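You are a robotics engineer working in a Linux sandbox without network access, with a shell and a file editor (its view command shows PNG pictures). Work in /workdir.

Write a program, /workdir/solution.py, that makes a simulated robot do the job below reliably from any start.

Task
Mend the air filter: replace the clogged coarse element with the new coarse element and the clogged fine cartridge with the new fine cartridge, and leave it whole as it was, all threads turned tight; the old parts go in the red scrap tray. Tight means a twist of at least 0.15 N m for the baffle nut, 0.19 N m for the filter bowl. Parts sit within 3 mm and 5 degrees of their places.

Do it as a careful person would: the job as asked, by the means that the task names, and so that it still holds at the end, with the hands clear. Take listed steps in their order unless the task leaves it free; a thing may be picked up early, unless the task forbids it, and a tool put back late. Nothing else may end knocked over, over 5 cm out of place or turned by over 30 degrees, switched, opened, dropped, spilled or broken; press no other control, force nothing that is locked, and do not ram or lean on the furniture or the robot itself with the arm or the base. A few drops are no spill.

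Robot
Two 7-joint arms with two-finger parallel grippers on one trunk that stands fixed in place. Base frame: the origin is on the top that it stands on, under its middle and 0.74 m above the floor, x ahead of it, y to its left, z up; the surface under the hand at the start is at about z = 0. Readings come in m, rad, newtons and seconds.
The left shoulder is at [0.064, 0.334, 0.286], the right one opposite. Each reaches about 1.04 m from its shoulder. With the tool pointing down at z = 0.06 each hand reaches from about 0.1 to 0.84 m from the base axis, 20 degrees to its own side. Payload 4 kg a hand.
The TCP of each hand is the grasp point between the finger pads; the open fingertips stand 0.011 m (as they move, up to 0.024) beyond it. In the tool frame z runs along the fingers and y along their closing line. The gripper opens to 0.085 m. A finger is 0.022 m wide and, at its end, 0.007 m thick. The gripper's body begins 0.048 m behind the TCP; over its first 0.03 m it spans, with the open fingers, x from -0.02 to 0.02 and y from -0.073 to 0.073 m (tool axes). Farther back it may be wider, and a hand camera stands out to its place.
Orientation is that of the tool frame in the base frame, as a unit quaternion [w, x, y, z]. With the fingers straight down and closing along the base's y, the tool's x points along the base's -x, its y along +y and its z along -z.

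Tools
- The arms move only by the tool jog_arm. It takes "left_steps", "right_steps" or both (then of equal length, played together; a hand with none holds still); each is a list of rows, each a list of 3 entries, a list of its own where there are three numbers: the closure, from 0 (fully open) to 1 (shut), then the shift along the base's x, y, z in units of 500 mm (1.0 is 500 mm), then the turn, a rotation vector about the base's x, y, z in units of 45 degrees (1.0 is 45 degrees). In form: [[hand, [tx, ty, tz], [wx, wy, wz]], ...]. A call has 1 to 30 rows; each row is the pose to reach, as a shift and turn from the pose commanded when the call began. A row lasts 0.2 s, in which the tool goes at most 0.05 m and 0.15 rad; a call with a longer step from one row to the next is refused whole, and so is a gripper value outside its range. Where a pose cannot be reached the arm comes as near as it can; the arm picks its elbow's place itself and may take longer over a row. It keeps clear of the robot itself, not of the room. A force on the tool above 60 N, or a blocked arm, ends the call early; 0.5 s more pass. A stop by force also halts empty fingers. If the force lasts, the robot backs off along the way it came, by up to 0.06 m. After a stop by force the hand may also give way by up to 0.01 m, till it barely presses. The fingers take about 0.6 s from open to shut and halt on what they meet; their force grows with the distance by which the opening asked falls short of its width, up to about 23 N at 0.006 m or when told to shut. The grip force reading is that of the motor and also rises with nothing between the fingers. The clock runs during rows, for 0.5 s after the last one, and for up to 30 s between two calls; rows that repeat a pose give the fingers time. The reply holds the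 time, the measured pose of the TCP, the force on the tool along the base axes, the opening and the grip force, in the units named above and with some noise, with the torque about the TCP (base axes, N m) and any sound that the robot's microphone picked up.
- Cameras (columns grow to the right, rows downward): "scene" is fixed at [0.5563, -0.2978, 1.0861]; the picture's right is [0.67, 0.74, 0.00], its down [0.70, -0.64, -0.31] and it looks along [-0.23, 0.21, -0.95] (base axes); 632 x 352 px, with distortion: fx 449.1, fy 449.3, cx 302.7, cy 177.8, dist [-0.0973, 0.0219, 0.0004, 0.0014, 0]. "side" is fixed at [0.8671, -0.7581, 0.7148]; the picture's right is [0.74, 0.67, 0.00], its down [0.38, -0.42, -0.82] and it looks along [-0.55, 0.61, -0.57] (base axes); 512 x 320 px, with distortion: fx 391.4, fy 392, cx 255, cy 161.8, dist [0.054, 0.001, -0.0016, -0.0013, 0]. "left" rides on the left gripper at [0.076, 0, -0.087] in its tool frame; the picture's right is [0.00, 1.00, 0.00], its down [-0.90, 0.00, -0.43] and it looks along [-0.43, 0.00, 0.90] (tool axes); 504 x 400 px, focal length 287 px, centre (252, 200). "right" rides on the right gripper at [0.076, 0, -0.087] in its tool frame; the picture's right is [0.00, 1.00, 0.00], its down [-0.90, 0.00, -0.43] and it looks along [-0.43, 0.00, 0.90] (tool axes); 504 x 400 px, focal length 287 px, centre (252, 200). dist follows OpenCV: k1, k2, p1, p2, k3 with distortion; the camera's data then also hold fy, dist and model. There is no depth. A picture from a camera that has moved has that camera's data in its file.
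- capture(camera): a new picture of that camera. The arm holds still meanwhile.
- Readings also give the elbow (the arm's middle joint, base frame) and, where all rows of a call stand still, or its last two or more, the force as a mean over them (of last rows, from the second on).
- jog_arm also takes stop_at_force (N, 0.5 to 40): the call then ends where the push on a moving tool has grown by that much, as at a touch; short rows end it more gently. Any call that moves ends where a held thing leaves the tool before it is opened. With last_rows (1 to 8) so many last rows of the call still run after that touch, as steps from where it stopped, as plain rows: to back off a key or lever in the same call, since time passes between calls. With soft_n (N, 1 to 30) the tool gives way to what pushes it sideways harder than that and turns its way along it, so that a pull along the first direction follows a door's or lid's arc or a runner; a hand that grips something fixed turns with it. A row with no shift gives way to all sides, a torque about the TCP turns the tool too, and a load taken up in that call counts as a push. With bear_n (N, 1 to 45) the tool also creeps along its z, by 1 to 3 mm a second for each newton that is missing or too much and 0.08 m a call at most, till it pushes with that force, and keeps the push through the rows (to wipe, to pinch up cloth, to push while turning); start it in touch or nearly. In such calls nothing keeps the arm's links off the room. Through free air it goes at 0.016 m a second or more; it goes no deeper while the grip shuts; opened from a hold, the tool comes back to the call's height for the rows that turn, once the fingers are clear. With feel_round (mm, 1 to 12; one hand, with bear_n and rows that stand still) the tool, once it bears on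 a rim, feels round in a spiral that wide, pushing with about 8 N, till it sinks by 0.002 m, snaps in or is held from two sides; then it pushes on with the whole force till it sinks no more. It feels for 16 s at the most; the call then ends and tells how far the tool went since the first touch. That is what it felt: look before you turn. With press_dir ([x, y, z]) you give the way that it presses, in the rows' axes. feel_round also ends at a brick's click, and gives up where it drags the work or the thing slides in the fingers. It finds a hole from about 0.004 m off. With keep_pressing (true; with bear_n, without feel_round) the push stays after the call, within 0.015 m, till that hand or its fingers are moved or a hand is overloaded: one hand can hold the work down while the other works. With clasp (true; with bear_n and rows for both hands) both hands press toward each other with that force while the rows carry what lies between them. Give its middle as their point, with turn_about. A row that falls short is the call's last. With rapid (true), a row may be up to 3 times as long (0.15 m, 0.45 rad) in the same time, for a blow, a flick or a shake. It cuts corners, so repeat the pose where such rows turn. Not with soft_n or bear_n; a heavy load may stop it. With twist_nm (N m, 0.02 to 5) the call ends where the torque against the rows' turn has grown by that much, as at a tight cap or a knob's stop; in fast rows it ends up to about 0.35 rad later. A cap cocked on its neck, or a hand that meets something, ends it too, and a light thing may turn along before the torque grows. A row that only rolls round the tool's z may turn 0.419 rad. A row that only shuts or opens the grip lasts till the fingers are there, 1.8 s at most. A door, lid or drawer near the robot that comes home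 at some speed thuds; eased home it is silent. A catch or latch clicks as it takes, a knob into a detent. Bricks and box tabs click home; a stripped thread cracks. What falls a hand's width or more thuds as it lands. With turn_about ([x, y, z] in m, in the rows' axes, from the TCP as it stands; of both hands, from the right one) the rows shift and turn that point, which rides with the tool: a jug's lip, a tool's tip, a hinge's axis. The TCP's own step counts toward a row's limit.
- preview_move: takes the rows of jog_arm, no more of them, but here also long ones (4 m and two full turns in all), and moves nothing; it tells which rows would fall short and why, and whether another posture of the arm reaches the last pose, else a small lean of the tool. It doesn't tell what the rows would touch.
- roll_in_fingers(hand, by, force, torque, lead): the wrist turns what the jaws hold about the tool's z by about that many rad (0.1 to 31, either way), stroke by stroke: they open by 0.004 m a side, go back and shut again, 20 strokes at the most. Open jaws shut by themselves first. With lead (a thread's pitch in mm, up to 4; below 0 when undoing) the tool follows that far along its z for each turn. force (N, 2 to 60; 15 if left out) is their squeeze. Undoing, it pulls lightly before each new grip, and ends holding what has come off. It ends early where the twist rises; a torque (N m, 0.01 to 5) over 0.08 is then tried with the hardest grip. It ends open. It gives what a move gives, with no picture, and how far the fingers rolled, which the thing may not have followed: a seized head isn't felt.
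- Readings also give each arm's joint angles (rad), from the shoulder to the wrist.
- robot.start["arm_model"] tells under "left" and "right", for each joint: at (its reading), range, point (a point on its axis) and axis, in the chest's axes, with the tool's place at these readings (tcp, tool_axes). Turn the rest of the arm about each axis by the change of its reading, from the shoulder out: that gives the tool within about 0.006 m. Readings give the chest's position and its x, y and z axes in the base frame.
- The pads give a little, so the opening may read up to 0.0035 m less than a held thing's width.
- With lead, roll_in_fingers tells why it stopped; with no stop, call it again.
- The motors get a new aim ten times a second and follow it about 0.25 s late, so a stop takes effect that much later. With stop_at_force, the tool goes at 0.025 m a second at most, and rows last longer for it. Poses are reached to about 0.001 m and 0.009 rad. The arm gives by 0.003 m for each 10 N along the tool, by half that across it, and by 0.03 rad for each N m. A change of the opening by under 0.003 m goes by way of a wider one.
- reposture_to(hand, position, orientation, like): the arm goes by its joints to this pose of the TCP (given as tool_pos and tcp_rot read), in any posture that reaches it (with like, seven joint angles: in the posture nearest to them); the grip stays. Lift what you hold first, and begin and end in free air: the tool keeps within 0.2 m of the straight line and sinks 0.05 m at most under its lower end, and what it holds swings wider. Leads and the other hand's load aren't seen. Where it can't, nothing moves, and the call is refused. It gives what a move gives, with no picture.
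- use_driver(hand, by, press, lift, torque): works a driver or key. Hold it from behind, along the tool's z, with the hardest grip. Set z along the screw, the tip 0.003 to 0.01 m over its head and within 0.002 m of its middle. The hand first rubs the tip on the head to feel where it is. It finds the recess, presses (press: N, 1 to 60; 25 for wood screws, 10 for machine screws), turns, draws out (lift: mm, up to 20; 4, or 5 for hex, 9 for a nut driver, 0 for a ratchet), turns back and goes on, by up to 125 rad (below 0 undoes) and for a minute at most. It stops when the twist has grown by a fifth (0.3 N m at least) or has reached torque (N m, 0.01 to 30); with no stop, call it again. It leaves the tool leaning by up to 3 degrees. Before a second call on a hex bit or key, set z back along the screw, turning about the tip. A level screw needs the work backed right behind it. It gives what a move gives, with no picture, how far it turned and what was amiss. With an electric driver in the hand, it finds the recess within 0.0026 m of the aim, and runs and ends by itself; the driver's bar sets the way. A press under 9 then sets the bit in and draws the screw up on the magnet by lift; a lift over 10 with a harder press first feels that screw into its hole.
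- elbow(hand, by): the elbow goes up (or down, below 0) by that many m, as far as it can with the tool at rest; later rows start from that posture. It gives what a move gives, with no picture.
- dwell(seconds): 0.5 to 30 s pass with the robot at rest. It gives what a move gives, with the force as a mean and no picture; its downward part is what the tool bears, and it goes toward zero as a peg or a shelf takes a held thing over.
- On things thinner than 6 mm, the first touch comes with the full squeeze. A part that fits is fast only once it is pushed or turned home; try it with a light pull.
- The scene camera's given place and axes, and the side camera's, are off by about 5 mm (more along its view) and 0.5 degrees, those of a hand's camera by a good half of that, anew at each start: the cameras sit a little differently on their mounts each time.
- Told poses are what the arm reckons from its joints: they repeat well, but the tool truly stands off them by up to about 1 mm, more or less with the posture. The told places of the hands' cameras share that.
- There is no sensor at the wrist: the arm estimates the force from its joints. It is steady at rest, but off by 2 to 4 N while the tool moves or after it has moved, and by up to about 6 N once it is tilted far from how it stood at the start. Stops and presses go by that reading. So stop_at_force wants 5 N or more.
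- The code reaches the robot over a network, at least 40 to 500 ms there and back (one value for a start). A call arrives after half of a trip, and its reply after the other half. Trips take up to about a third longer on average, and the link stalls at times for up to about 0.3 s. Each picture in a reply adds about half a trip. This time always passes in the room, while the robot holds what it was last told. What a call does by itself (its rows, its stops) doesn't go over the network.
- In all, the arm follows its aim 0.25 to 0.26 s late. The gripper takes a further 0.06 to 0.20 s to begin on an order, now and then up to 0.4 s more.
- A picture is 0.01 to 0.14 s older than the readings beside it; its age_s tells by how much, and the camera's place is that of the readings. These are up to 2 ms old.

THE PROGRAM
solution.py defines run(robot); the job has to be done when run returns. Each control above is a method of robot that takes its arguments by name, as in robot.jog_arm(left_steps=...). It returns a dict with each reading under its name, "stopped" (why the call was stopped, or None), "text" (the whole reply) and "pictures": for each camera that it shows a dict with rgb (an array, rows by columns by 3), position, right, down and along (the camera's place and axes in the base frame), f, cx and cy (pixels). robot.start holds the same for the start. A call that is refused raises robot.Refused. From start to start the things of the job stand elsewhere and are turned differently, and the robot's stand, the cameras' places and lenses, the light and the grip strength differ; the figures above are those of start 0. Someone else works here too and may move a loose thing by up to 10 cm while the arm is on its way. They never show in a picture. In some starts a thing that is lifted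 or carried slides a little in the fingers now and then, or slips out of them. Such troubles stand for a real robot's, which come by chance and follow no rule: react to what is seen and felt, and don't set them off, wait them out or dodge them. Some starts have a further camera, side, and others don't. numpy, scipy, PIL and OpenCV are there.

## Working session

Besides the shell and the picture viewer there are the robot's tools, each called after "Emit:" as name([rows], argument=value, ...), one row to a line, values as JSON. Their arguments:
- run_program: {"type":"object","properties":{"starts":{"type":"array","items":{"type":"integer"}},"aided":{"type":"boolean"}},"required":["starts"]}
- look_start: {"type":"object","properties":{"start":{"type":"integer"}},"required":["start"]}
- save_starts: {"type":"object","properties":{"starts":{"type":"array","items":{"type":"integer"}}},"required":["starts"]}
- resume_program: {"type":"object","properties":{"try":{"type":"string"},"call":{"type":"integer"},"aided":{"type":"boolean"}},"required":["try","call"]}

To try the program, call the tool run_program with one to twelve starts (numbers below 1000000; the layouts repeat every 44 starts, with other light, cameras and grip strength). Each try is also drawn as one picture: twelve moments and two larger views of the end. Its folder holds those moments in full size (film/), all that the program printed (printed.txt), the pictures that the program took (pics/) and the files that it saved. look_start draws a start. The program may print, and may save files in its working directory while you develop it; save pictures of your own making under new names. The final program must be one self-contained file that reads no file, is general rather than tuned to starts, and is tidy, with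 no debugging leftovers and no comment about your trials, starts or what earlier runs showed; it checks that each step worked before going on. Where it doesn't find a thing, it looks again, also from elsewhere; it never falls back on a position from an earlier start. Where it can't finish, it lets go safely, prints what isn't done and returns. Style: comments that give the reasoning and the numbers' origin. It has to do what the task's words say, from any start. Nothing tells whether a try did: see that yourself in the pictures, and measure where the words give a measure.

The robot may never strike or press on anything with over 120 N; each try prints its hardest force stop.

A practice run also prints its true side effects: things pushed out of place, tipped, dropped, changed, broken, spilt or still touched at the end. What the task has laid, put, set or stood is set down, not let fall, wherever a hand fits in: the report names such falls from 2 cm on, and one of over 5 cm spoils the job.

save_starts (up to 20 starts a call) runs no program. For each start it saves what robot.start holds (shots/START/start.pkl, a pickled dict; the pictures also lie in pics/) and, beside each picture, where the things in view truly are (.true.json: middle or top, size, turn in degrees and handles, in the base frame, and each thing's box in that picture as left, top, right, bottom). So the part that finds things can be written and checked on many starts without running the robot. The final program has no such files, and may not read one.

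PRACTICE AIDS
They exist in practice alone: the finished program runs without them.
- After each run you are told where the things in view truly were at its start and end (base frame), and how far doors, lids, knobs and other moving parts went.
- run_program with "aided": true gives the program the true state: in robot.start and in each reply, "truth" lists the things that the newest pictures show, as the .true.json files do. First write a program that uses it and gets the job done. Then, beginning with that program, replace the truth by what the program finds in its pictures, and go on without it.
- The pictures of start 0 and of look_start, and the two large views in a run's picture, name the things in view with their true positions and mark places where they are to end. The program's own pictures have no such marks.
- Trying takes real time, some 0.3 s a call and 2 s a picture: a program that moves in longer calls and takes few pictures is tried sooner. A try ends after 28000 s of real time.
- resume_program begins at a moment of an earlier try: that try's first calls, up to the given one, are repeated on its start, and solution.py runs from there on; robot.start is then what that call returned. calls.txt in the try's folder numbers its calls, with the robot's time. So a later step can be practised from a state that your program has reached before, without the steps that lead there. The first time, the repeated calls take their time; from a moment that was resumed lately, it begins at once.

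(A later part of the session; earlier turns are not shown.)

```bash
cd /workdir && cat src/e_job.py | tail -n +361; cat rp.py; cat dev_tray.py; cat dev_log.py
```

```text
        for other in sorted(away, key=away.get):
            if away[other] < 0.14 and shifting(other, other.station.arm):
                part.crowded = True
                arm = self.fetch(other, lambda *job: (shifting(*job), True), other.station.arm)
                self.put_aside(arm)
                return True
        return False

    def fetch(self, part, plan, taker):
        """Gets a loose part into a hand as the plan wants it, if need be after moving it first."""
        looks = []      # the reaches that were planned when it was seen from close by
        for _ in range(24):
            if part.lying and not part.sure:
                self.inspect(part)
            if part.place == "lost":
                self.seek(part)
            reach, last = plan(part, taker)
            if not reach and self.make_room(part):
                continue
            if not reach:
                part.lose()
                raise Setback(f"no hand can get at the {part.name}")
            self.approach(reach)
            # It may have been moved at any time, so the hand looks once more when it has got there.
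            if len(looks) > 2 or (looks and looks[-1].arm is reach.arm
                                  and np.linalg.norm(looks[-1].pos - reach.pos) < 0.03):
                self.grasp(part, reach)
                if last:
                    return reach.arm
                self.put_aside(reach.arm, taker)
                looks = []
            else:
                view = self.look_around(reach, part)
                seen = view.shows(part) and self.spot_part(part, [view], near=True)
                looks = looks + [reach] if seen or self.inspect(part) else []
        raise Setback(f"the {part.name} could not be picked up")

    # ---- the filter

    def at_filter(self, part, sense):
        reach = self.planner.at_filter(part, part.station.arm, sense)
        if not reach:
            raise Setback(f"there is no room to work at the {part.name}")
        return reach

    def choose_arms(self):
        """Each filter gets the arm that has most room at it; one arm for both saves making way."""
        room, costs = self.room, {}
        for arm, bowl in itertools.product(self.arms, (room.coarse_bowl, room.fine_bowl)):
            reach = self.planner.at_filter(bowl, arm, 1)
            cost, out = reach.cost if reach else 99, apart(bowl.foot, arm.chain.points[0])
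            costs[arm, bowl.station] = cost + 2 * ramp(out, 0.3, 0.22) + out
        room.coarse.arm, room.fine.arm = min(
            itertools.product(self.arms, repeat=2),
            key=lambda pair: (costs[pair[0], room.coarse] + costs[pair[1], room.fine]
                              + 5 * (pair[0] is not pair[1])))

    def prepare(self):
        """Sees everything that the job needs before the filter is opened."""
        room = self.room
        if room.plate is None:
            self.survey()
        for _ in range(3):
            self.choose_arms()
            reach = self.at_filter(room.coarse_bowl, 1)
            self.approach(reach)
            views = {name: self.capture(name) for name in self.fixed + [reach.arm.side]}
            close = views[reach.arm.side]
            plate, axis = fit_plate(close, room.plate), find_plug(close, room.coarse.centre)
            if axis is None:
                room.plate = None
                self.planner.failed.append(reach)
                raise Setback("the filter does not show from close by")
            # From here the plate's ends are hidden, so it gives only the direction.
            yaw = (room.plate if plate is None else plate)[2]
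            plate = axis + spin(yaw) @ (STATION_OFFSET, 0, yaw)
            swapped = nut_vote(close, plate) < -0.1
            if swapped:
                room.extent, room.leaflet = -room.extent[::-1], None
            room.set_plate(plate + [0, 0, np.pi * swapped])
            self.map_room(views)
            if not swapped:
                break
        if room.tray is None:
            self.seek_tray()
        for part in (room.new_element, room.new_cartridge):
            if part.place == "lost":
                self.seek(part)

    def feel_axis(self, part, reach):
        """Finds a filter's axis by touch: a grip on a fixed part draws the hand onto its middle.

        One grip tells the place along its closing line, so two that cross tell all of it.
        """
        room, arm, station = self.room, reach.arm, part.station
        lines, places = [arm.rot[:2, 1]], [arm.rot[:2, 1] @ arm.pos[:2]]
        for sense in (1, -1) * 3:
            arm.regrip(part, reach.pos, sense * min(reach.turn, np.pi / 2))
            lines, places = [lines[-1], arm.rot[:2, 1]], [places[-1], arm.rot[:2, 1] @ arm.pos[:2]]
            before, reach.pos = reach.pos, at_height(np.linalg.solve(lines, places), reach.pos[2])
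            if sense < 0 and np.linalg.norm(reach.pos - before) < 0.001:
                break
        if not room.coarse.felt:    # the whole plate was seen off by as much
            room.set_plate(room.plate + at_height(reach.pos - station.centre, 0))
        room.set_station(station, reach.pos)
        station.felt = True

    def unscrew(self, part, reach):
        """Turns stroke by stroke till the part follows a light pull."""
        arm, kind = reach.arm, part.kind
        lead = kind.pitch * reach.turn / TURN
        pos, rows = reach.pos + np.clip(part.rise, 0, kind.travel) * UP, []
        for _ in range(int(1.5 * kind.travel / lead) + 2):
            part.rise += lead
            end = reach.pos + np.clip(part.rise, 0, kind.travel) * UP
            rows += arm.rolling(pos, reach.rot, reach.turn, end[2] - pos[2])
            # Pulled 3 mm, the arm gives and the part feels 10 N if the thread still holds.
            arm.send(rows + [(1.0, end + 0.003 * UP, rows[-1][2])] * 2)
            arm.check_grip(part)
            if arm.pos[2] > end[2] + 0.0016:
                return
            pos, rows = end, arm.regripping(kind, end, -reach.turn)
        raise Setback(f"the {part.name} does not come off its thread")

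    def take_off(self, part):
        """Takes a part off the filter and lifts it clear."""
        reach, kind, station = self.at_filter(part, 1), part.kind, part.station
        arm = reach.arm
        self.approach(reach)
        try:
            self.descend(replace(reach, pos=reach.pos + np.clip(part.rise, 0, kind.travel) * UP))
            arm.shut(part)
        except Setback:
            if part.fallen:
                part.lose()
            elif not self.room.coarse.felt:
                self.room.plate = None
            raise
        part.fallen = False
        if not station.felt:
            self.feel_axis(part, reach)
        if kind.pitch:
            self.unscrew(part, reach)
        part.foot = arm.pos - kind.grip * UP
        arm.carry(part)
        if arm.probe(reach.above[2], 20) and arm.probe(reach.above[2], 20):
            arm.part = None
            self.room.seat(part)
            raise Setback(f"the {part.name} is stuck")
        arm.arrive()
        return arm

    def insert(self, part, reach):
        """Lowers a held part onto its stud, spigot or neck, feeling round if it meets the rim."""
        arm, kind = reach.arm, part.kind
        self.travel(reach)
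        home = kind.seat + kind.travel + arm.pos[2] - arm.foot[2]
        before, above = np.inf, self.lower(arm, home)
        while above > MOST_SLIDE or (kind.pitch and not self.start_thread(part, reach)):
            if above > before - 0.003:      # feeling round has brought it no lower
                raise Setback(f"the {part.name} does not go onto its place")
            # The spiral leaves a push to one side, which the next stop at a touch takes off.
            arm.press(10, feel_round=5)
            before, above = above, self.lower(arm, home)

    def start_thread(self, part, reach):
        """Makes the first stroke, slowly and with a light push. Tells whether the thread took."""
        arm, kind = reach.arm, part.kind
        # The hand goes round the filter's axis, since the part may be off the middle of the pads.
        centre, pos = part.station.centre, at_height(arm.foot, arm.pos[2] - 0.0015)
        lead = kind.pitch * reach.turn / TURN
        arm.send([(1.0, centre + spin(share * reach.turn) @ (pos - centre) + share * lead * UP,
                   spin(share * reach.turn) @ reach.rot) for share in np.linspace(0, 1, 22)])
        height, (pos, rot) = arm.pos[2], arm.aim
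        arm.send([(1.0, at_height(pos, height + 0.003), rot)] * 2)
        if arm.pos[2] > height + 0.0016:
            arm.send(arm.rolling(*arm.aim, -reach.turn))
            return False
        arm.send([(1.0, at_height(pos, height), rot)])
        part.rise = kind.travel + lead
        return True

    def tighten(self, part, reach, twist):
        """Tells whether the part stands this twist. The hand ends open."""
        arm, angle = reach.arm, min(0.7, abs(reach.turn) / 2)
        midway = spin(reach.turn / 2) @ reach.rot
        arm.regrip(part, reach.pos + max(part.rise, 0) * UP, arm.roll_to(midway))
        tight = arm.call("roll_in_fingers", "rose to the torque", hand=arm.side, by=angle, force=60,
                         torque=twist)
        arm.open(part.kind.width + 0.01)
        part.rise -= 0 if tight else part.kind.pitch * angle / TURN
        return tight

    def screw_home(self, part, reach):
        """Turns stroke by stroke till the twist rises, then tightens."""
        arm, kind = reach.arm, part.kind
        lead = kind.pitch * reach.turn / TURN
        # The first grip may be one in which the part has slid, so the fingers open where they are.
        arm.open(kind.width + 0.01)
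        while part.rise > -0.4 * kind.travel:
            pos = reach.pos + max(part.rise, 0) * UP
            arm.regrip(part, pos, arm.roll_to(reach.rot))
            stroke = arm.rolling(pos, arm.aim[1], reach.turn, max(lead, -max(part.rise, 0)))
            stopped = arm.send(stroke, "torque grew", twist_nm=0.25)
            part.rise -= kind.pitch * arm.roll_to(reach.rot) / TURN
            if (stopped or part.rise < 0) and self.tighten(part, reach, kind.twists[0]):
                break
        else:       # it must be home by now, so the fingers are too weak for the twist aimed at
            if not any(self.tighten(part, reach, twist) for twist in kind.twists[1:]):
                raise Setback(f"the {part.name} does not get tight")
        if part.rise > 0.35 * kind.travel:
            raise Setback(f"the {part.name} jammed before it was home")

    # ---- the steps

    def remove(self, part):
        """Takes a part off and stands it on the bench."""
        if self.room.plate is None:
            self.prepare()
        if part.place == "filter":
            self.put_aside(self.take_off(part))
        elif part.place == "lost":
            self.seek(part)

    def scrap(self, part):
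        """Takes a clogged part off and puts it in the tray, with the other arm if it is too far."""
        planner, tray = self.planner, self.room.tray
        # An arm has most freedom about 0.45 m from its column.
        taker = min(self.arms, key=lambda arm: abs(apart(tray, arm.chain.points[0]) - 0.45))
        arm = self.take_off(part) if part.place == "filter" else None
        if arm and not planner.in_tray(arm, part, arm.hold):
            self.put_aside(arm, taker)
        if part.place == "lost":
            self.seek(part)
        if part.place == "tray" and not planner.any_grasps(part, taker):
            return      # it has fallen in, and the fingers do not fit in beside it
        if part.place != "hand":
            arm = self.fetch(part, planner.for_scrapping, taker)
        self.set_down(arm, lambda: planner.in_tray(arm, part, arm.hold))
        view = self.look(arm.side)
        if not self.spot_part(part, [view], near=True) and view.misses(part):
            part.lose()
        if part.place != "tray":
            raise Setback(f"the {part.name} is not in the tray")

    def fit(self, part):
        """Puts a part on the filter and turns it tight. One that a setback left there is redone."""
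        arm, kind = part.station.arm, part.kind
        if part.place == "filter":
            self.take_off(part)
        else:
            self.fetch(part, self.planner.for_fitting, arm)
        reach = self.at_filter(part, -1)
        self.insert(part, reach)
        if not kind.pitch:      # if an insert were still not home, its nut or bowl would not take
            arm.press(15)
        arm.part = None
        self.room.seat(part)
        if kind.pitch:
            self.screw_home(part, reach)
        self.let_go(reach)

    def recover(self):
        """After a setback: hands up, loads on the bench, and nothing taken for granted."""
        for arm in self.arms:
            part = arm.part
            if arm.lost_load:
                arm.part, part.place, part.foot, part.fallen = None, "lost", arm.foot, True
                if apart(part.foot, part.station.centre) < 0.01:
                    self.room.seat(part)        # it has most likely fallen straight onto its place
                self.robot.dwell(seconds=2)     # it may roll for a while
            if not arm.part and arm.closure == 1:
                arm.open(max(arm.opening + 0.016, 0.05))
            if arm.pos[2] < 0.2:
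                arm.back_out(min(0.09, 0.21 - arm.pos[2]))
            if arm.part:
                self.put_aside(arm)
        if self.room.plate is not None and self.room.tray is None:
            self.seek_tray()

    def withdraw(self):
        """Takes the hands well clear of everything."""
        with suppress(Setback):
            self.recover()
        for arm in self.arms:
            if arm.part:    # there is no good place for it, so it goes onto whatever is below
                arm.probe(arm.pos[2] - arm.foot[2], 8)
                arm.open(arm.opening + 0.016)
                arm.back_out(0.09)
            self.raise_hand(arm)

    def attempt(self, step, *arguments):
        """Runs a step till it works, twelve times at the most."""
        self.planner.failed.clear()
        for count in range(12):
            try:
                if count:
                    self.recover()
                step(*arguments)
                return True
            except Setback as setback:
                print(f"Setback: {setback}")
        return False

    def run(self):
        room = self.room
        # Assembly follows the leaflet: element, nut, cartridge, bowls.
        steps = [("find the filter, the tray and the new parts", self.prepare),
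                 ("take off the coarse filter's bowl", self.remove, room.coarse_bowl),
                 ("take off the baffle nut", self.remove, room.nut),
                 ("put the clogged element in the tray", self.scrap, room.old_element),
                 ("fit the new element", self.fit, room.new_element),
                 ("tighten the baffle nut", self.fit, room.nut),
                 ("take off the fine filter's bowl", self.remove, room.fine_bowl),
                 ("put the clogged cartridge in the tray", self.scrap, room.old_cartridge),
                 ("fit the new cartridge", self.fit, room.new_cartridge),
                 ("tighten the fine filter's bowl", self.fit, room.fine_bowl),
                 ("tighten the coarse filter's bowl", self.fit, room.coarse_bowl)]
        while steps and self.attempt(*steps[0][1:]):
            steps.pop(0)
        self.attempt(self.withdraw)
        if steps:
            print("Not done: " + "; ".join(step[0] for step in steps) + ".")
        else:
            print("Both inserts are replaced, all threads are tight, the old parts are scrapped.")


def run(robot):
    Job(robot).run()
"""replay of spot samples"""
import os; os.environ['OMP_NUM_THREADS']='1'; os.environ['OPENBLAS_NUM_THREADS']='1'
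import pickle,glob,sys,numpy as np,cam,core
from core import *
cv2.setNumThreads(1)
NAMES = {'new element': 'new coarse element', 'new cartridge': 'new fine cartridge', 'clogged element': 'clogged coarse element', 'clogged cartridge': 'clogged fine cartridge', 'baffle nut': 'baffle nut'}
class R:
    def __init__(s,i): s.start=cam.start(i)
_jobs={}
def load(f):
    d=pickle.load(open(f,'rb')); lay=int(f.split('start')[1].split('/')[0])%44
    job=Job(R(lay)); room=job.room
    for k,v in d['room'].items(): setattr(room,k,v)
    room.coarse.centre,room.fine.centre=d['centres']
    for p,q in zip(room.parts,d['parts']):
        for k,v in q.items(): setattr(p,k,v)
    part=next(p for p in room.parts if p.name==d['part'])
    job.choose_arms() if '--arms' in sys.argv else None
    view=View(d['picture']); view.position=d['position']; view.sight=d['sight'].astype(np.float32); view.sight[view.sight==0]=7
    part.misses.clear()
    if d['camera'] in('left','right'):
        import re
        op=0.085
        for l in open(os.path.dirname(f)+'/log.txt'):
            m=re.match(r' *(\d+) .* %s(:\w+)? p\(.* o(0\.\d+)'%d['camera'][0],l)
            if m and int(m.group(1))<=d['call']: op=float(m.group(3))
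        rot=view.axes.T@np.array([[0,1,0],[-0.9,0,-0.43],[-0.43,0,0.9]])/1; rot=rotation(rotation_vector(rot)); pos=view.position-rot@CAMERA
        b=hand_balls(op); b=b[b[:,2]>-0.08]; old=view.sight; view.sight=np.full_like(old,9); view.hide_robot(b[:,:3]@rot.T+pos,b[:,3]*1.55); view.sight=np.minimum(old,view.sight)
    name=NAMES.get(part.name,'filter bowl'); ts=[t for t in d['truth'] if t['name']==name and 'centre' in t]
    if name=='filter bowl':
        o=room.fine_bowl if part is room.coarse_bowl else room.coarse_bowl
        ts=[t for t in ts if o.foot is None or np.linalg.norm(o.middle-t['centre'])>0.03]
    return job,part,view,d,(ts[0] if ts else None)
def visible(view,t):
    if not t or t['centre'][2]<-0.1: return False
    c=np.array(t['centre']); p=view.project(c); h,w=view.sight.shape
    return bool(15<p[0]<w-15 and 15<p[1]<h-15 and view.sees(c+0.012*grid((-1,1),(-1,1),[0])).all())
def one(f):
    job,part,view,d,t=load(f); vis=visible(view,t)
    fits=list(job.fits(part,view,bool(d['near']))); best=max(fits,key=lambda x:x[0],default=(0,None,None))
    mid=lambda x:x[1]+x[2]*part.kind.height/2
    good=max([x[0] for x in fits if t and np.linalg.norm((mid(x)-t['centre'])[:2])<0.02],default=-1)
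    if best[0]>=0.6: res='TP' if t and np.linalg.norm((mid(best)-t['centre'])[:2])<0.02 else 'FP'
    else: res='FN' if vis else 'TN'
    return f,d['camera'],d['call'],part.name,res,round(float(best[0]),2),round(float(good),2),t and t['centre'],t and t.get('tilt'),vis,None if best[1] is None else mid(best).round(3).tolist()
def files(pat='runs/0*'):
    fs=sorted(glob.glob(pat+'/spot_*.pkl'))
    return [f for f in fs if int(f[-7:-4])<30 or int(f[-7:-4])%3==0]
if __name__=='__main__':
    import multiprocessing,collections
    with multiprocessing.Pool(2) as P: res=P.map(one,files(sys.argv[1] if len(sys.argv)>1 else 'runs/0*'))
    pickle.dump(res,open('/tmp/rp.pkl','wb'))
    c=collections.defaultdict(collections.Counter)
    for r in res: c[(r[3].split()[-1] if 'bowl' in r[3] else r[3], 'hand' if r[1] in('left','right') else 'fixed')][r[4]]+=1
    for k in sorted(c): print(k,dict(c[k]))
    for cam in ('hand','fixed'):
        r=[x for x in res if (x[1] in('left','right'))==(cam=='hand')]
        for k in ('TP','FP','FN'):
            if any(x[4]==k for x in r): print(cam,k,'best',np.percentile([x[5] for x in r if x[4]==k],(5,25,50,75,95)).round(2),'good',np.percentile([x[6] for x in r if x[4]==k],(5,25,50,75,95)).round(2))


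# ---- DEV forced drops
import pickle as _pk, copy as _cp
HAZARD = 0.022      # per laden row
class DSpy(Spy):
    job = None; drops = 0; last = []
    def keep(s, r):
        super().keep(r)
        if r.get('pictures'): s.last = r.get('truth') or []
    def jog_arm(s, **k):
        h = 'left' if 'left_steps' in k else 'right'; arm = s.job.arms[h == 'right']; rows = k[h + '_steps']
        fr = _sys._getframe(1); names = []
        while fr: names.append(fr.f_code.co_name); fr = fr.f_back
        free = 'drive' in names or ('probe' in names and 'take_off' in names) or ('glide' in names and 'grasp' in names)
        if arm.part and 'clogged' in arm.part.name and arm.part.name != s.prev and s.job.room.in_tray(arm.pos) and 'set_down' in names:
            near = min(np.linalg.norm((arm.pos - st.centre)[:2]) for st in (s.job.room.coarse, s.job.room.fine)) < 0.03
            for i in range(len(rows)):
                if True:
                    s.drops += 1; s.prev = arm.part.name
                    loose = max(0, 1 - (arm.opening + 0.02) / 0.085)
                    tail = [rows[min(j, len(rows) - 1)] for j in range(i, i + 3)]
                    k[h + '_steps'] = rows[:i] + [[loose, *r[1:]] for r in tail] + [[1.0, *tail[-1][1:]]]
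                    k.pop('stop_at_force', None)
                    r = Spy.__getattr__(s, 'jog_arm')(**k)
                    s.log('DROP', arm.part.name, np.round(r[h + '_tool_pos'], 3))
                    r['stopped'] = 'the held thing left the tool'
                    return r
        return Spy.__getattr__(s, 'jog_arm')(**k)
class DJob(LJob):
    saved = 0
    def view(s, camera, picture):
        v = super().view(camera, picture); v.picture, v.truth, v.camera, v.call = picture, s.robot.last, camera, s.robot.n
        return v
    def spot_part(s, part, views, near=0.0):
        views = list(views); v = views[0]
        if part.fallen and len(views) == 1:
            s.saved += 1
            room = _cp.copy(s.room); 
            def plain(p): return dict(name=p.name, place=p.place, foot=p.foot, axis=p.axis, fallen=p.fallen, sure=p.sure, misses=list(p.misses))
            _pk.dump(dict(picture={k: x for k, x in v.picture.items()}, position=v.position, sight=v.sight.astype(np.float16), truth=v.truth, camera=v.camera, call=v.call, near=near, part=part.name,
                          parts=[plain(p) for p in room.parts], room={k: getattr(room, k) for k in ('plate', 'tray', 'leaflet', 'bin', 'bin_score', 'extent', 'bare')},
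                          centres=[room.coarse.centre, room.fine.centre]), open('spot_%03d.pkl' % s.saved, 'wb'))
        ok = Job.spot_part(s, part, views, near); name = NAMES.get(part.name, 'filter bowl')
        ts = [t for t in v.truth if t['name'] == name and 'centre' in t]
        if name == 'filter bowl':
            o = s.room.fine_bowl if part is s.room.coarse_bowl else s.room.coarse_bowl
            ts = [t for t in ts if o.foot is None or np.linalg.norm(o.middle - t['centre']) > 0.03]
        t = ts[0] if ts else None
        s.robot.log('   SPOT', part.name, v.camera, ok and part.middle.round(3), ok and part.axis.round(2), 'true', t and (t['centre'], t.get('tilt')), 'err', ok and t and (1000 * (part.middle - t['centre'])).round(0))
        return ok
    def attempt(s, step, *a):
        s.robot.log('STEP', step.__name__, [p.name for p in a]); bad = 0
        for count in range(14):
            try:
                if count: s.recover()
                step(*a); return True
            except Slipped as e: print('S', end=' '); bad = 0
            except Setback as e:
                print('[%d]' % s.robot.n, str(e)[:60], end='; '); bad += 1
                if bad >= 4: break
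        return False
def run(robot):
    spy = DSpy(robot); spy.prev = None
    spy.rng = np.random.default_rng(int(abs(robot.start['pictures']['scene']['rgb'].astype(float).sum())))
    def init(self, *a): _init(self, *a); spy.log('SETBACK', *a)
    Setback.__init__ = init
    spy.job = DJob(spy); spy.job.run(); print('t', round(spy.t), 'calls', spy.n, 'drops', spy.drops)


# ---- DEV
import time as _time, traceback as _tb, sys as _sys
class Spy:
    def __init__(s, robot):
        s._r = robot; s.start = robot.start; s.Refused = robot.Refused; s.f = open('log.txt', 'w'); s.n = 0; s.t = robot.start['t']; s.truth = {}; s.cpu=_time.process_time(); s.q={h:robot.start[h+'_joint angles'] for h in ('left','right')}
        s.keep(robot.start)
    def keep(s, r):
        for t in r.get('truth', []) or []:
            if 'centre' in t: s.truth[t['name']] = t
    def log(s, *a): print(*a, file=s.f, flush=True)
    def __getattr__(s, name):
        def f(**k):
            s.n += 1; cpu=_time.process_time()-s.cpu
            who = []; fr = _sys._getframe(1)
            while fr and len(who) < 9:
                if fr.f_code.co_name not in ('call', 'send', 'follow', 'attempt', 'run', '<module>', '<genexpr>'): who.append(fr.f_code.co_name)
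                if fr.f_code.co_name=='attempt': break
                fr = fr.f_back
            t0 = s.t; q0 = s.q.get(k.get('hand'))
            try: r = getattr(s._r, name)(**k)
            except Exception as e: s.log(s.n, 'REFUSED', name, e); raise
            s.keep(r); s.t = r.get('t', s.t)
            h = k.get('hand') or ('left' if 'left_steps' in k else 'right' if 'right_steps' in k else None)
            out = '%3d %6.1f %s' % (s.n, s.t, '<'.join(who[:4]))
            if cpu>1.5: out+=' cpu%.0f'%cpu
            if h:
                R = Rotation.from_quat(np.roll(r[h + '_tcp_rot'], -1)).as_matrix(); q = r[h + '_joint angles']
                out += ' %s%s p(%.4f %.4f %.4f) y%.2f tl%.3f o%.4f F(%.0f %.0f %.0f) T%.2f q3 %.2f q7 %.2f' % (h[0], '' if name == 'jog_arm' else ':' + name[:4], *r[h + '_tool_pos'], np.arctan2(-R[1, 0], -R[0, 0]), np.arccos(min(1, -R[2, 2])), r[h + '_opening'], *r[h + '_contact_force'], r[h + '_wrist_torque'][2], q[2], q[6])
                if name=='jog_arm': out+=' n%d'%len(k[h+'_steps'])
                if name=='reposture_to': out+=' dq %.2f %.2f dt %.1f off %.2f'%(np.abs(np.array(q)-q0)[:6].max(),abs(q[6]-q0[6]),s.t-t0-cpu,np.abs(np.array(q)-k['like']).max())
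                s.q[h]=q
            else: out += ' %s %s' % (name, k)
            if r.get('stopped'): out += ' STOP ' + r['stopped'][:70]
            for w in ('short', 'sound', 'felt', 'sank'):
                if w in r.get('text', ''):
                    i = r['text'].find(w); out += ' TXT ' + r['text'][max(0, i - 50):i + 90].replace('\n', ' '); break
            s.log(out); s.cpu=_time.process_time(); return r
        return f
NAMES = {'new element': 'new coarse element', 'new cartridge': 'new fine cartridge', 'clogged element': 'clogged coarse element', 'clogged cartridge': 'clogged fine cartridge', 'baffle nut': 'baffle nut'}
class LJob(Job):
    def spot_part(s, part, views, near=0.0):
        ok = super().spot_part(part, views, near); t = s.robot.truth.get(NAMES.get(part.name))
        s.robot.log('   SPOT', part.name, ok, ok and part.middle.round(4), ok and part.axis.round(2), 'err', ok and t and (1000 * (part.middle - t['centre'])).round(1))
        return ok
    def map_room(s, views):
        super().map_room(views); r = s.room
        s.robot.log('   ROOM plate', r.plate.round(4), 'coarse', r.coarse.centre.round(4), 'tray', r.tray, 'leaf', r.leaflet, 'bin', r.bin, r.bin_score, r.extent.round(2).tolist())
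    def attempt(s, step, *a):
        s.robot.log('STEP', step.__name__, [p.name for p in a]); return super().attempt(step, *a)
    def recover(s):
        s.robot.log('RECOVER'); return super().recover()
_init = Setback.__init__
def run(robot):
    spy = Spy(robot)
    def init(self, *a): _init(self, *a); spy.log('SETBACK', *a)
    Setback.__init__ = init
    LJob(spy).run(); print('t', round(spy.t), 'calls', spy.n)
```

```bash
cd /workdir && ls runs | grep ^050 && for d in runs/050_*; do echo $d $(ls $d/spot_*.pkl 2>/dev/null | wc -l); done; cat src/d_room.py
```

```text
050_start2200
050_start2201
050_start2202
050_start2208
050_start2216
050_start2232
runs/050_start2200 15
runs/050_start2201 8
runs/050_start2202 6
runs/050_start2208 12
runs/050_start2216 6
runs/050_start2232 44

# ---------------------------------------------------------------------------------------- room

class Room:
    """What is known of the workplace."""

    def __init__(self):
        self.plate = self.tray = self.leaflet = self.bin = None     # poses (x, y, yaw)
        self.bin_score = 0.2                # how well the bin has been seen
        self.extent = np.zeros((2, 2))      # the bench's corners in the plate's frame
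        self.cells = grid(np.arange(-0.7, 1.1, 0.02), np.arange(-1.0, 1.0, 0.02), [0])
        self.bare = np.zeros(len(self.cells), bool)     # cells that were seen to be plain bench
        self.taken = []         # places where a load has met something that was not seen
        self.coarse, self.fine = Station(-1, (0.003, 0.106)), Station(1, (0.006, 0.083))
        self.coarse_bowl = Part("coarse filter's bowl", BOWL, ("dark",), self.coarse, "filter")
        self.fine_bowl = Part("fine filter's bowl", BOWL, ("dark",), self.fine, "filter")
        self.nut = Part("baffle nut", NUT, ("blue",), self.coarse, "filter")
        self.old_element = Part("clogged element", ELEMENT, ("brown",), self.coarse, "filter")
        self.new_element = Part("new element", ELEMENT, ("white",), self.coarse, "lost")
        self.old_cartridge = Part("clogged cartridge", CARTRIDGE, ("brown", "dark"), self.fine,
                                  "filter")
        self.new_cartridge = Part("new cartridge", CARTRIDGE, ("green", "dark"), self.fine, "lost")
        self.parts = [self.coarse_bowl, self.fine_bowl, self.nut, self.old_element,
                      self.new_element, self.old_cartridge, self.new_cartridge]

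    def set_plate(self, pose):
        self.plate = pose
        for station in (self.coarse, self.fine):
            self.set_station(station, placed(pose, [station.side * STATION_OFFSET, 0, 0])[0, 0])

    def set_station(self, station, centre):
        station.centre = at_height(centre, 0)
        for part in self.parts:
            if part.station is station and part.place == "filter":
                self.seat(part)

    def seat(self, part):
        part.place, part.axis = "filter", UP
        part.foot = at_height(part.station.centre, part.kind.seat)

    def local(self, pose, points):
        return (points - at_height(pose, 0)) @ spin(pose[2])

    def within(self, pose, half, points):
        return (np.abs(self.local(pose, points)[..., :2]) < half[:2]).all(axis=-1)

    def on_bench(self, points):
        flat = self.local(self.plate, points)[..., :2]
        return ((flat > self.extent[0]) & (flat < self.extent[1])).all(axis=-1)

    def under_leaflet(self, points):
        if self.leaflet is None:
            return np.zeros(len(points), bool)
        flat = self.local(self.leaflet, points)[:, :2]
        return (np.abs(flat - (0, 0.1)) < (0.2, 0.08)).all(axis=1)

    def raster(self, height):
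        """Points 4 mm apart all over the bench, in rows and columns."""
        x, y = np.meshgrid(*(np.arange(low, high, 0.004) for low, high in self.extent.T))
        points = np.dstack([x, y, np.full_like(x, height)])
        return points @ spin(self.plate[2]).T + at_height(self.plate, 0)

    def in_tray(self, point):
        return self.tray is not None and self.within(self.tray, TRAY, point)

    def allowed(self, points):
        """Those of the points at which a part may be set down."""
        circles = [(point, 0.04) for point in self.taken]
        circles += [(part.middle, 0.14) for part in self.parts if part.crowded]
        for middle, radius in circles:
            points = points[apart(points, middle) > radius]
        return points

    def floor(self, point):
        """The height of what would carry a part that had come to rest at this point."""
        if self.within(self.plate, (0.088, 0.034), point):
            return HOUSING_TOP
        return PLATE[2] * self.within(self.plate, PLATE, point) + TRAY_FLOOR * self.in_tray(point)

    def landing(self, kind, foot, axis):
        """The foot and axis with which a part comes to rest, if it is let go at this pose."""
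        middle, stands = foot + axis * kind.height / 2, abs(axis[2]) > 0.5
        sense = 1 if kind.reversible else np.sign(axis[2])
        axis = sense * UP if stands else unit(at_height(axis, 0))
        height = self.floor(middle) + (kind.height / 2 if stands else kind.radius)
        return at_height(middle, height) - axis * kind.height / 2, axis

    def hide_decoys(self, view):
        """The brass ports and the leaflet's drawings look like parts; one may show before them."""
        for side in (-1, 1):
            port = grid((side * 0.088, side * 0.11), (-0.009, 0.009), (0.026, 0.044))
            view.hide_hull(placed(self.plate, port)[0], 7)
        if self.leaflet is not None:
            corners = [leaflet_face((-1.04, 1.04), (-0.02, 1.03)),
                       grid((-LEAFLET[0], LEAFLET[0]), [0.193], [0])]
            view.hide_hull(placed(self.leaflet, np.vstack(corners))[0], 7)

    def note_bin(self, view):
        """Keeps the best sight of the parts bin. One from afar is never the best there can be."""
        limit = 0.62 if view.position[2] > 0.55 else 1.0
        seeds = view.blobs("orange", 0.06, 0.002, 0.1, 3)
        seeds = seeds[self.on_bench(seeds) & ~self.within(self.plate, PLATE + 0.08, seeds)]
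        if self.bin_score < limit:
            score, pose = find_box(view, "orange", BIN, seeds)
            if score > self.bin_score:
                self.bin, self.bin_score = pose, min(score, limit)

    def note_bench(self, view):
        """Widens the known extent of the bench, and notes where it is bare."""
        points = self.local(self.plate, bench_points(view))[:, :2]
        if len(points) > 200:
            low, high = np.percentile(points, (0.1, 99.9), axis=0)
            self.extent = np.array([np.minimum(self.extent[0], low),
                                    np.maximum(self.extent[1], high)])
        self.bare |= view.read(view.colours["bench"] * view.open, self.cells) > 0.8

    def note_clutter(self, view, point):
        """Notes what a close view shows not to be bench, within a hand's width of a point."""
        other = view.read((1 - view.colours["bench"]) * view.open, self.cells) > 0.8
        self.bare &= ~(other & (apart(self.cells, point) < 0.05))

    def filter_body(self):
        return [block(self.plate, (0, 0, 0), PLATE, 0.002),
                block(self.plate, (0, 0, 0), (0.088, 0.035, HOUSING_TOP), 0.003),   # housings
                block(self.plate, (0, 0, 0), (0.085, 0.05, 0.03), 0.002),           # their clamps
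                block(self.plate, (0, 0, 0.035), (0.11, 0.009, 0.009), 0.003)]      # their ports

    def solids(self, skip=()):
        """All that the arms must keep clear of, but for the parts and stations in skip."""
        solids = [rod(*item) for item in MAST]
        if self.plate is None:      # nothing is known yet, so all that is low counts as taken
            return solids + [box(np.zeros(3), (2, 2, 0.28), np.eye(3), 0)]
        # The bench stands in a corner: walls run behind the leaflet and beyond the fine filter.
        solids += [block(self.plate, (self.extent[1, 0] + 0.5, 0, 0), (0.5, 3, 3), 0),
                   block(self.plate, (0, self.extent[1, 1] + 0.51, 0), (3, 0.5, 3), 0)]
        solids += self.filter_body()
        if self.leaflet is not None:    # its face, its back and the hollow between them
            solids += [block(self.leaflet, LEAFLET * (0, 0.5, 0.5), (LEAFLET[0], 0.002, 0.153),
                             0.012, tip=-np.pi / 6),
                       block(self.leaflet, (0, 0.172, 0.13), (LEAFLET[0], 0.02, 0.133), 0.012),
                       block(self.leaflet, (0, 0.12, 0), (LEAFLET[0], 0.06, 0.09), 0.012)]
        for x, y in ((-1, 0), (1, 0), (0, -1), (0, 1)) if self.tray is not None else ():
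            solids.append(block(self.tray, (TRAY - 0.003) * (x, y, 0),
                                np.where((x, y, 0), 0.003, TRAY), 0.004))
        if self.bin is not None:        # a poor fit may be off by 0.07 m, a good one by 0.015 m
            solids.append(block(self.bin, (0, 0, 0), BIN,
                                np.interp(self.bin_score, (0.45, 0.65), (0.07, 0.015))))
        for station in (self.coarse, self.fine):
            if station not in skip:
                solids.append(drum(station.centre, UP, 0.022, 0.071, 0.002))        # the neck
                solids.append(drum(station.centre, UP, *station.pin, 0.002))
        solids += [drum(part.foot, part.axis, part.kind.radius, part.kind.height, 0.003)
                   for part in self.parts
                   if part.place in ("filter", "bench", "tray") and part not in skip
                   and not (part.place == "filter" and part.station in skip)]
        return solids


# ------------------------------------------------------------------------------------ planning

LYING = (np.pi / 2, -np.pi / 2)     # how far a part is tipped when it lies


@dataclass
class Reach:
    """A pose to work at, which the hand enters and leaves along a straight line."""
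    arm: Arm
    pos: np.ndarray
    rot: np.ndarray
    lift: np.ndarray        # from it to where the hand arrives
    opening: float          # of the fingers, when they are not holding
    postures: np.ndarray    # above it, and at it
    cost: float
    turn: float = 0.0       # how far the hand may roll there

    @property
    def above(self):
        return self.pos + self.lift


def in_field(pos, rot, points):
    """For each pose of a hand, which points are in its camera's picture, clear of the fingers."""
    local = (points - pos[:, None]) @ rot - CAMERA
    along, down = local @ (-0.43, 0, 0.9), local @ (-0.9, 0, -0.43)
    return (np.abs(local[..., 1]) < 0.7 * along) & (np.abs(down + 0.25 * along) < 0.3 * along)


class Planner:
    """Chooses poses that an arm can reach with room to spare."""

    def __init__(self, room, arms):
        self.room, self.arms = room, arms
        self.failed = []        # reaches that the hand did not get to, so others are better

    def other(self, arm):
        return self.arms[arm is self.arms[0]]

    def solids(self, arm, skip=()):
        """Of the other arm only the column counts here; the rest of it can make way."""
        return self.room.solids(skip) + self.other(arm).column

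    def furniture(self, skip=()):
        return self.room.solids(skip) + [solid for arm in self.arms for solid in arm.column]

    def rate(self, arm, pos, rot, lift, on_hand, skip, slack=0.0):
        """Postures above and at each pose, and a cost that grows as room gets short."""
        pos, chain, solids = np.broadcast_to(pos, (len(rot), 3)), arm.chain, self.solids(arm, skip)
        (high, low), cost = np.full((2, len(rot), 7), np.nan), np.full(len(rot), np.inf)
        hand = on_hand[:, :3] @ rot.transpose(0, 2, 1) + pos[:, None]
        good = gaps(solids, hand, on_hand[:, 3]).min(axis=1) + slack > 0
        if good.any():
            low[good] = chain.inverse(pos[good], rot[good])
            good &= chain.usable(low)
        if good.any():
            high[good] = chain.inverse((pos + lift)[good], rot[good], low[good])
            good &= chain.usable(high)
        if good.any():
            way = np.linspace(low[good], high[good], 4).reshape(-1, 7)
            room, height = (value.reshape(4, -1) for value in arm.clearance(way, on_hand, solids))
            clear = (room + slack * np.array([[1], [1], [0.5], [0]]) > 0) & (height > -0.001)
            cost[good] = np.where(clear.all(axis=0),
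                                  3 * np.maximum(1 - room.min(axis=0) / 0.025, 0) ** 2
                                  + 0.05 * high[good, 6] ** 2
                                  + 0.1 * np.abs(high[good, 6] - arm.joints[6]), np.inf)
        for reach in self.failed:
            near = (np.linalg.norm(pos - reach.pos, axis=1) < 0.06) & (reach.arm is arm)
            cost += near * (1 + 2 * ((rot * reach.rot).sum(axis=(1, 2)) > 1 + 2 * np.cos(0.45)))
        return np.stack([high, low], axis=1), cost

    def sweep(self, arm, pos, height, opening, skip, turns):
        """An upright reach at which the hand can roll by one of the turns; larger is better."""
        count, lift = 32, height * UP
        rot = hand_rotation(headings(count))
        postures, cost = self.rate(arm, pos, rot, lift, hand_balls(opening), skip)
        options = []
        for turn in turns:
            steps = round(turn / TURN * count)
            passed = [np.roll(cost, -step) for step in range(min(steps, 0), max(steps, 0) + 1)]
            worst = np.max(passed, axis=0) + 0.3 * cost + abs(turns[0]) - abs(turn)
            k = np.argmin(worst)
            options.append(Reach(arm, pos, rot[k], lift, opening, postures[k], worst[k],
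                                 steps * TURN / count))
        best = min(options, key=lambda reach: reach.cost)
        return best if np.isfinite(best.cost) else None

    def at_filter(self, part, arm, sense):
        """The reach for taking a part off the filter (sense 1) or putting it on (sense -1)."""
        kind, station = part.kind, part.station
        # Up there a load clears the pin and the parts beneath it, and empty fingers clear the part.
        lift = max(station.pin[1] - kind.seat, kind.height - kind.grip + 0.021) + 0.02
        turns = sense * np.array([2.75, 2.35, 1.95, 1.55, 1.0] if kind.pitch else [0.0])
        return self.sweep(arm, at_height(station.centre, kind.seat + kind.grip), lift,
                          kind.width + 0.018, (station,), turns)

    def from_above(self, part, arm, foot):
        """The reach for taking a standing part with two grips that cross."""
        kind = part.kind
        options = [self.sweep(arm, foot + kind.grip * UP, HOVER - kind.grip, kind.width + spare,
                              (part,), (1.57, -1.57, 1.0, -1.0)) for spare in (0.024, 0.014)]
        options = [reach for reach in options if reach]
        return min(options, key=lambda reach: reach.cost - 80 * reach.opening, default=None)

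    def ways(self, part, cramped):
        """The ways of holding a part: the leans, yaws and rolls that will do, and points on it.

        In a cramped place the hand may be rolled round a lying part, and a bowl taken by its plug.
        """
        kind, heading = part.kind, np.arctan2(part.axis[1], part.axis[0])
        leans = (0, 0.3, -0.3, 0.6, -0.6, 0.8, -0.8, 1.0) + cramped * (-1.0,)
        if not part.lying:
            return [(leans, headings(24), [0], [part.foot + (kind.grip - PINCH) * UP])]
        shares = (1, 0.7, 1.3) + cramped * (0.4, 1.6)
        rolls = (0,) + cramped * (-0.45, -0.25, 0.25, 0.45)
        # One end may be propped up, but a grip as low as for a level part does no harm.
< truncated lines 287-320 >
...floor.
            lowest = level + 0.003 + 0.006 * np.cos(lean) + 0.012 * np.abs(np.sin(lean))
            pos[:, 2] = np.maximum(pos[:, 2], lowest)
            pos -= PINCH * rot[:, :, 2]
            # Into a cramped place the hand comes along its fingers, else straight down.
            way_out = -rot[:, :, 2] if cramped else UP[None]
            lift = way_out * np.clip((HOVER - pos[:, 2:]) / way_out[:, 2:], 0.07, 0.13)
            best, span = {}, part.span(pos[0], rot[0])
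            for spare in (0.022, 0.012):
                opening = span + spare
                postures, cost = self.rate(arm, pos, rot, lift, hand_balls(opening), (part,), slack)
                cost[self.spoiled(part, pos, rot, span, opening)] = np.inf
                cost += (2 * np.abs(lean) + 3 * np.abs(roll) + 80 * (0.022 - spare)
                         + (span != kind.width) + (which > 0) + (which > 2))
                for k in np.flatnonzero(np.isfinite(cost)):
                    if lean[k] not in best or cost[k] < best[lean[k]].cost:
                        best[lean[k]] = Reach(arm, pos[k], rot[k], lift[k], opening, postures[k],
                                              cost[k])
            reaches += best.values()
        return reaches

    def unhooking(self, arm):
        """The level shift, if any, after which a load lifts without catching on anything."""
        balls = arm.on_hand()
        shifts = np.vstack([0 * UP, 0.03 * spin(headings(16))[:, :, 0]])
        way = np.linspace(0.002 * UP, shifts + 0.002 * UP, 4)
        way = np.vstack([way, np.linspace(way[-1], shifts + 0.06 * arm.way_out, 8)])
        centres = way[:, :, None] + balls[:, :3] @ arm.rot.T + arm.pos
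        room = gaps(self.furniture(), centres, balls[:, 3])
        overlap = np.maximum(-room.min(axis=2), 0).mean(axis=0)
        return shifts[np.argmin(overlap + 0.05 * np.linalg.norm(shifts, axis=1))]

    def placings(self, arm, part, hold, spots, tips, lift=0.065 * UP):
        """Reaches that set a held part down on spots (point, cost), tipped so far; best first."""
        points, costs = (np.array([spot[k] for spot in spots]) for k in (0, 1))
        kind, (foot, axis), reaches = part.kind, hold, []
        end_on = abs(axis[1]) > 0.7
        opening = (kind.height if end_on else kind.width) + 0.016
        balls = np.vstack([hand_balls(opening), part_balls(kind, foot, axis)])
        # The fingertips may touch down first, if the part is then only a few mm above the bench.
        # A grasp is planned with a smaller gap, since the hold will not be just as foreseen.
        gap = 0.012 if part.place == "hand" else 0.009
        for tipped in tips if len(points) else ():
            lean = (np.arctan2(axis[0], -axis[2]) + tipped + np.pi) % TURN - np.pi
            if end_on:      # it stays level however the hand leans
                lean = 0.0 if tipped == LYING[0] else np.inf
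            if abs(lean) > 1.3:
                continue
            which, yaws = grid(range(len(points)), headings(16)).T
            which, rot = which.astype(int), hand_rotation(yaws, lean)
            middle = foot + axis * kind.height / 2
            height = kind.height / 2 * abs(np.cos(tipped)) + kind.radius * abs(np.sin(tipped))
            below = (balls[:, 3] - (balls[:, :3] - middle) @ rot[0, 2]).max()
            pos = points[which] + np.clip(below, height, height + gap) * UP - rot @ middle
            postures, cost = self.rate(arm, pos, rot, lift, balls, (part,))
            # Of two spots that are about as good, the hand keeps to the one that it is above.
            cost += costs[which] + 0.3 * (apart(pos, arm.pos) > 0.05)
            reaches += [Reach(arm, pos[k], rot[k], lift, opening, postures[k], cost[k])
                        for k in np.flatnonzero(np.isfinite(cost))]
        return sorted(reaches, key=lambda reach: reach.cost)

    def in_tray(self, arm, part, hold):
        """The reach that puts a held part in the tray: standing, else aslant, else lying."""
        if sum(reach.arm is arm and self.room.in_tray(reach.pos) for reach in self.failed) == 3:
            return None     # the other arm may have a better way there
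        offsets = grid(np.linspace(-0.057, 0.057, 7), np.linspace(-0.036, 0.036, 5), [TRAY_FLOOR])
        spots = [(point, 3 * np.linalg.norm(point - part.station.centre))
                 for point in self.room.allowed(placed(self.room.tray, offsets)[0])]
        for tips in ((0, np.pi), (0.16, -0.16), LYING):
            for reach in self.placings(arm, part, hold, spots, tips, 0.055 * UP):
                return reach
        return None

    def spots(self, part, arms):
        """Free places on the bench that these arms reach, the roomiest near its filter first."""
        room = self.room
        shape = len(np.unique(room.cells[:, 0])), -1
        # Gaps left by small things close up; a hand's width is kept from the bench's edge.
        bare = cv2.morphologyEx(room.bare.reshape(shape).astype(np.uint8), cv2.MORPH_CLOSE,
                                np.ones((3, 3), np.uint8))
        cells = room.allowed(room.cells[cv2.erode(bare, np.ones((5, 5), np.uint8)).ravel() > 0])
        edge = room.local(room.plate, cells)[:, :2]
        edge = np.minimum(edge - room.extent[0], room.extent[1] - edge).min(axis=1)
        solids = self.furniture((part,))
        space = np.min([gaps(solids, cells + z * UP, 0) for z in (0.01, 0.06, 0.13)], axis=0)
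        cost = (3 * np.linalg.norm(cells - part.station.centre, axis=1)
                + 3 * ramp(space, 0.11, 0.04) ** 2 + ramp(edge, 0.13, 0.05))
        cost[(space < 0.045) | (edge < 0.05)] = np.inf
        for arm in arms:
            out = apart(cells, arm.chain.points[0])
            cost += ramp(out, 0.3, 0.24) + ramp(out, 0.6, 0.7) + np.where(
                (out < 0.245) | (out > 0.7), np.inf, 0)
        chosen = []
        for k in np.argsort(cost)[:np.isfinite(cost).sum()]:
            if all(np.linalg.norm(cells[k] - cells[j]) > 0.035 for j in chosen):
                chosen.append(k)
            if len(chosen) == 12:
                break
        return list(zip(cells[chosen], cost[chosen]))

    def handy_spots(self, part, giver, taker):
        """Free places from which the taker can pick the part up from above; and dearer, others."""
        handy = []
        for point, cost in self.spots(part, [giver, taker]):
            reach = self.from_above(part, taker, point)
            handy += [(point, cost + reach.cost)] if reach else []
            if len(handy) == 4:
                break
        return handy + [(point, cost + 8) for point, cost in self.spots(part, [giver])[::2]]

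    def standing(self, arm, part, hold, spots):
        return self.placings(arm, part, hold, spots, (0, np.pi) if part.kind.reversible else (0,))

    def any_grasps(self, part, taker):
        """Either arm's grasps, the best first, each with the hold that it gives."""
        grasps = []
        for cramped in (False, True):
            if all(reach.cost > 4 for reach in grasps):
                grasps += [reach for arm in self.arms for reach in self.grasps(part, arm, cramped)]
        grasps.sort(key=lambda reach: reach.cost + 1.5 * (reach.arm is not taker))
        return [(reach, part.hold(reach.pos, reach.rot)) for reach in grasps]

    def erecting(self, part, grasps, spots):
        """The one of the grasps after which a part is best stood on one of that arm's spots."""
        best, least = None, np.inf
        for reach, hold in grasps:
            # A hemmed-in part is better moved first than grasped aslant with no room to spare.
            if reach.cost < min(least, grasps[0][0].cost + 4):
                for place in self.standing(reach.arm, part, hold, spots[reach.arm])[:1]:
                    if reach.cost + place.cost < least:
                        best, least = reach, reach.cost + place.cost
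        return best

    def aside(self, arm, part, hold, taker):
        """The reach that leaves a held part handy for the taker.

        It is stood up if the hold allows that, or else laid so that the next grasp will.
        """
        spots = {arm: self.handy_spots(part, arm, taker)}
        for reach in self.standing(arm, part, hold, spots[arm]):
            return reach
        spots[self.other(arm)] = self.handy_spots(part, self.other(arm), taker)
        options = self.placings(arm, part, hold, spots[arm], LYING)
        fresh, tried = [], [part]       # laying it down as it was would gain nothing
        for reach in options:
            foot, axis = self.room.landing(part.kind, reach.pos + reach.rot @ hold[0],
                                           reach.rot @ hold[1])
            if len(fresh) < 24 and not any(np.linalg.norm(foot - other.foot) < 0.1
                                           and axis @ other.axis > 0.8 for other in tried):
                laid = replace(part, place="bench", foot=foot, axis=axis)
                grasps = [grasp for grasp in self.any_grasps(laid, taker) if grasp[0].cost < 3.5]
                if self.erecting(laid, grasps, spots):
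                    return reach
                fresh.append(reach)
                tried.append(laid)
        options = fresh or options or self.placings(arm, part, hold, spots[arm], [np.pi])
        return options[0] if options else None

    def shifting(self, part, taker):
        """A grasp after which a part can be left handier for the taker; standing, if possible."""
        grasps = self.any_grasps(part, taker)
        arms = {reach.arm for reach, _ in grasps}
        spots = {arm: self.handy_spots(part, arm, taker) for arm in arms}
        return self.erecting(part, grasps, spots) or next(
            (reach for reach, hold in grasps
             if self.placings(reach.arm, part, hold, spots[reach.arm], LYING + (0,))), None)

    def for_fitting(self, part, taker):
        """A grasp, and whether it is the last: one that holds the part upright and centred."""
        reach = part.upright and self.from_above(part, taker, part.foot)
        return (reach, True) if reach and reach.cost < 4 else (self.shifting(part, taker), False)

    def for_scrapping(self, part, taker):
        """A grasp, and whether it is the last: one with which the part can go in the tray."""
        for reach, hold in self.any_grasps(part, taker)[:8]:
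            if self.in_tray(reach.arm, part, hold):
                return reach, True
        return self.shifting(part, taker), False

    def work_zone(self, arm):
        """The space that an arm is likely to need, as solids."""
        room = self.room
        points = [room.coarse.centre, room.fine.centre]
        points += [part.foot for part in room.parts if part.place == "bench"]
        points += [] if room.tray is None else [room.tray]
        shoulder = arm.chain.points[1]
        return [solid for point in points for solid in (
            rod(at_height(point, 0), at_height(point, 0.45), 0.09),
            rod(at_height(point, 0.45), at_height((shoulder + point) / 2, 0.65), 0.06))]

    def rests(self, arm, needed):
        """Postures in which an idle arm is less in the other's way than now, the best first."""
        chain, now = arm.chain, arm.joints
        bearing, out, height = grid(headings(24), (0.2, 0.3, 0.42), (0.34, 0.44)).T
        pos = round_about(chain.points[0], bearing, out, height)
        joints = chain.inverse(pos, hand_rotation(bearing))
        joints = np.vstack([joints * [1, 1, 1, 1, 1, 1, 0] + [0, 0, 0, 0, 0, 0, roll]
                            for roll in (-1.6, 0, 1.6)])
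        joints = np.vstack([now, joints[chain.usable(joints)]])
        centres, radii = arm_balls(chain, joints, arm.on_hand())
        solids = self.solids(arm) + self.other(arm).solids()
        room = arm.clearance(joints, arm.on_hand(), solids)[0]
        zone = self.work_zone(self.other(arm))
        cost = (30 * ramp(gaps(needed, centres, radii).min(axis=1), 0.06, -0.06)
                + (ramp(gaps(zone, centres, radii), 0.1, -0.1) ** 2).sum(axis=1)
                + 2 * ramp(room, 0.06, 0.02) + 0.15 * np.linalg.norm(joints - now, axis=1))
        cost[1:] += np.where(room[1:] > 0.02, 1.0, np.inf)
        joints, cost, staying = joints[cost < cost[0]], cost[cost < cost[0]], cost[0]
        if len(joints):     # one that lies beyond the mast or the other arm is hard to get to
            way = np.linspace(now, joints, 10)[2:].reshape(-1, 7)
            room = arm.clearance(way, arm.on_hand(), solids)[0].reshape(8, -1)
            cost += 6 * (room.min(axis=0) < 0)
        return [joints[k] for k in np.argsort(cost) if cost[k] < staying]

    def viewpoints(self, interest):
        """Reaches from which a hand camera sees most of the cells of interest, the best first."""
        cells, reaches = self.room.cells[interest > 0], []
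        bearing, out, yaw = grid(headings(16), (0.27, 0.4, 0.55), headings(6)).T
        rot = hand_rotation(bearing + yaw)
        for arm in self.arms:
            pos = round_about(arm.chain.points[0], bearing, out, 0.3)
            postures, cost = self.rate(arm, pos, rot, 0.0, arm.on_hand(), ())
            effort = 1 + 0.1 * np.linalg.norm(postures[:, 0] - arm.joints, axis=1)
            gain = in_field(pos, rot, cells) @ interest[interest > 0] / effort
            reaches += [Reach(arm, pos[k], rot[k], 0.0, arm.opening, postures[k], -gain[k])
                        for k in np.flatnonzero(cost < 1)]
        return sorted(reaches, key=lambda reach: reach.cost)

    def close_views(self, part):
        """Reaches from which a hand camera has a clear view of a part, the best first."""
        bearing, out, yaw, height, lean = grid(headings(8), (0.04, 0.12, 0.2), headings(8),
                                               (0.16, 0.25), (0, 0.5, -0.5)).T
        pos, rot = round_about(part.middle, bearing, out, height), hand_rotation(yaw, lean)
        useful = in_field(pos, rot, part.anchors).all(axis=1)
        pos, rot, lean = pos[useful], rot[useful], lean[useful]
        sight = pos + rot @ CAMERA - part.middle
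        effort = 10 * np.linalg.norm(sight, axis=1) + np.abs(lean)
        end_on = np.abs(unit(sight) @ part.axis)
        if not part.sure:
            effort += 4 * ramp(end_on, 0.6, 0.4)
        if part.kind is BOWL:       # its collar is faint when seen through its dome
            effort += 3 * ramp(end_on, 0.85, 0.95)
        rays = part.middle + np.linspace(0.15, 1, 18)[:, None, None] * sight
        effort += 4 * ramp(gaps(self.furniture((part,)), rays, 0).min(axis=0), 0.015, -0.005)
        reaches = []
        for arm in self.arms:
            postures, cost = self.rate(arm, pos, rot, 0.0, arm.on_hand(), ())
            cost += effort + 2 * np.linalg.norm(pos - arm.pos, axis=1)
            reaches += [Reach(arm, pos[k], rot[k], 0.0, arm.opening, postures[k], cost[k])
                        for k in np.flatnonzero(np.isfinite(cost))]
        return sorted(reaches, key=lambda reach: reach.cost)
```

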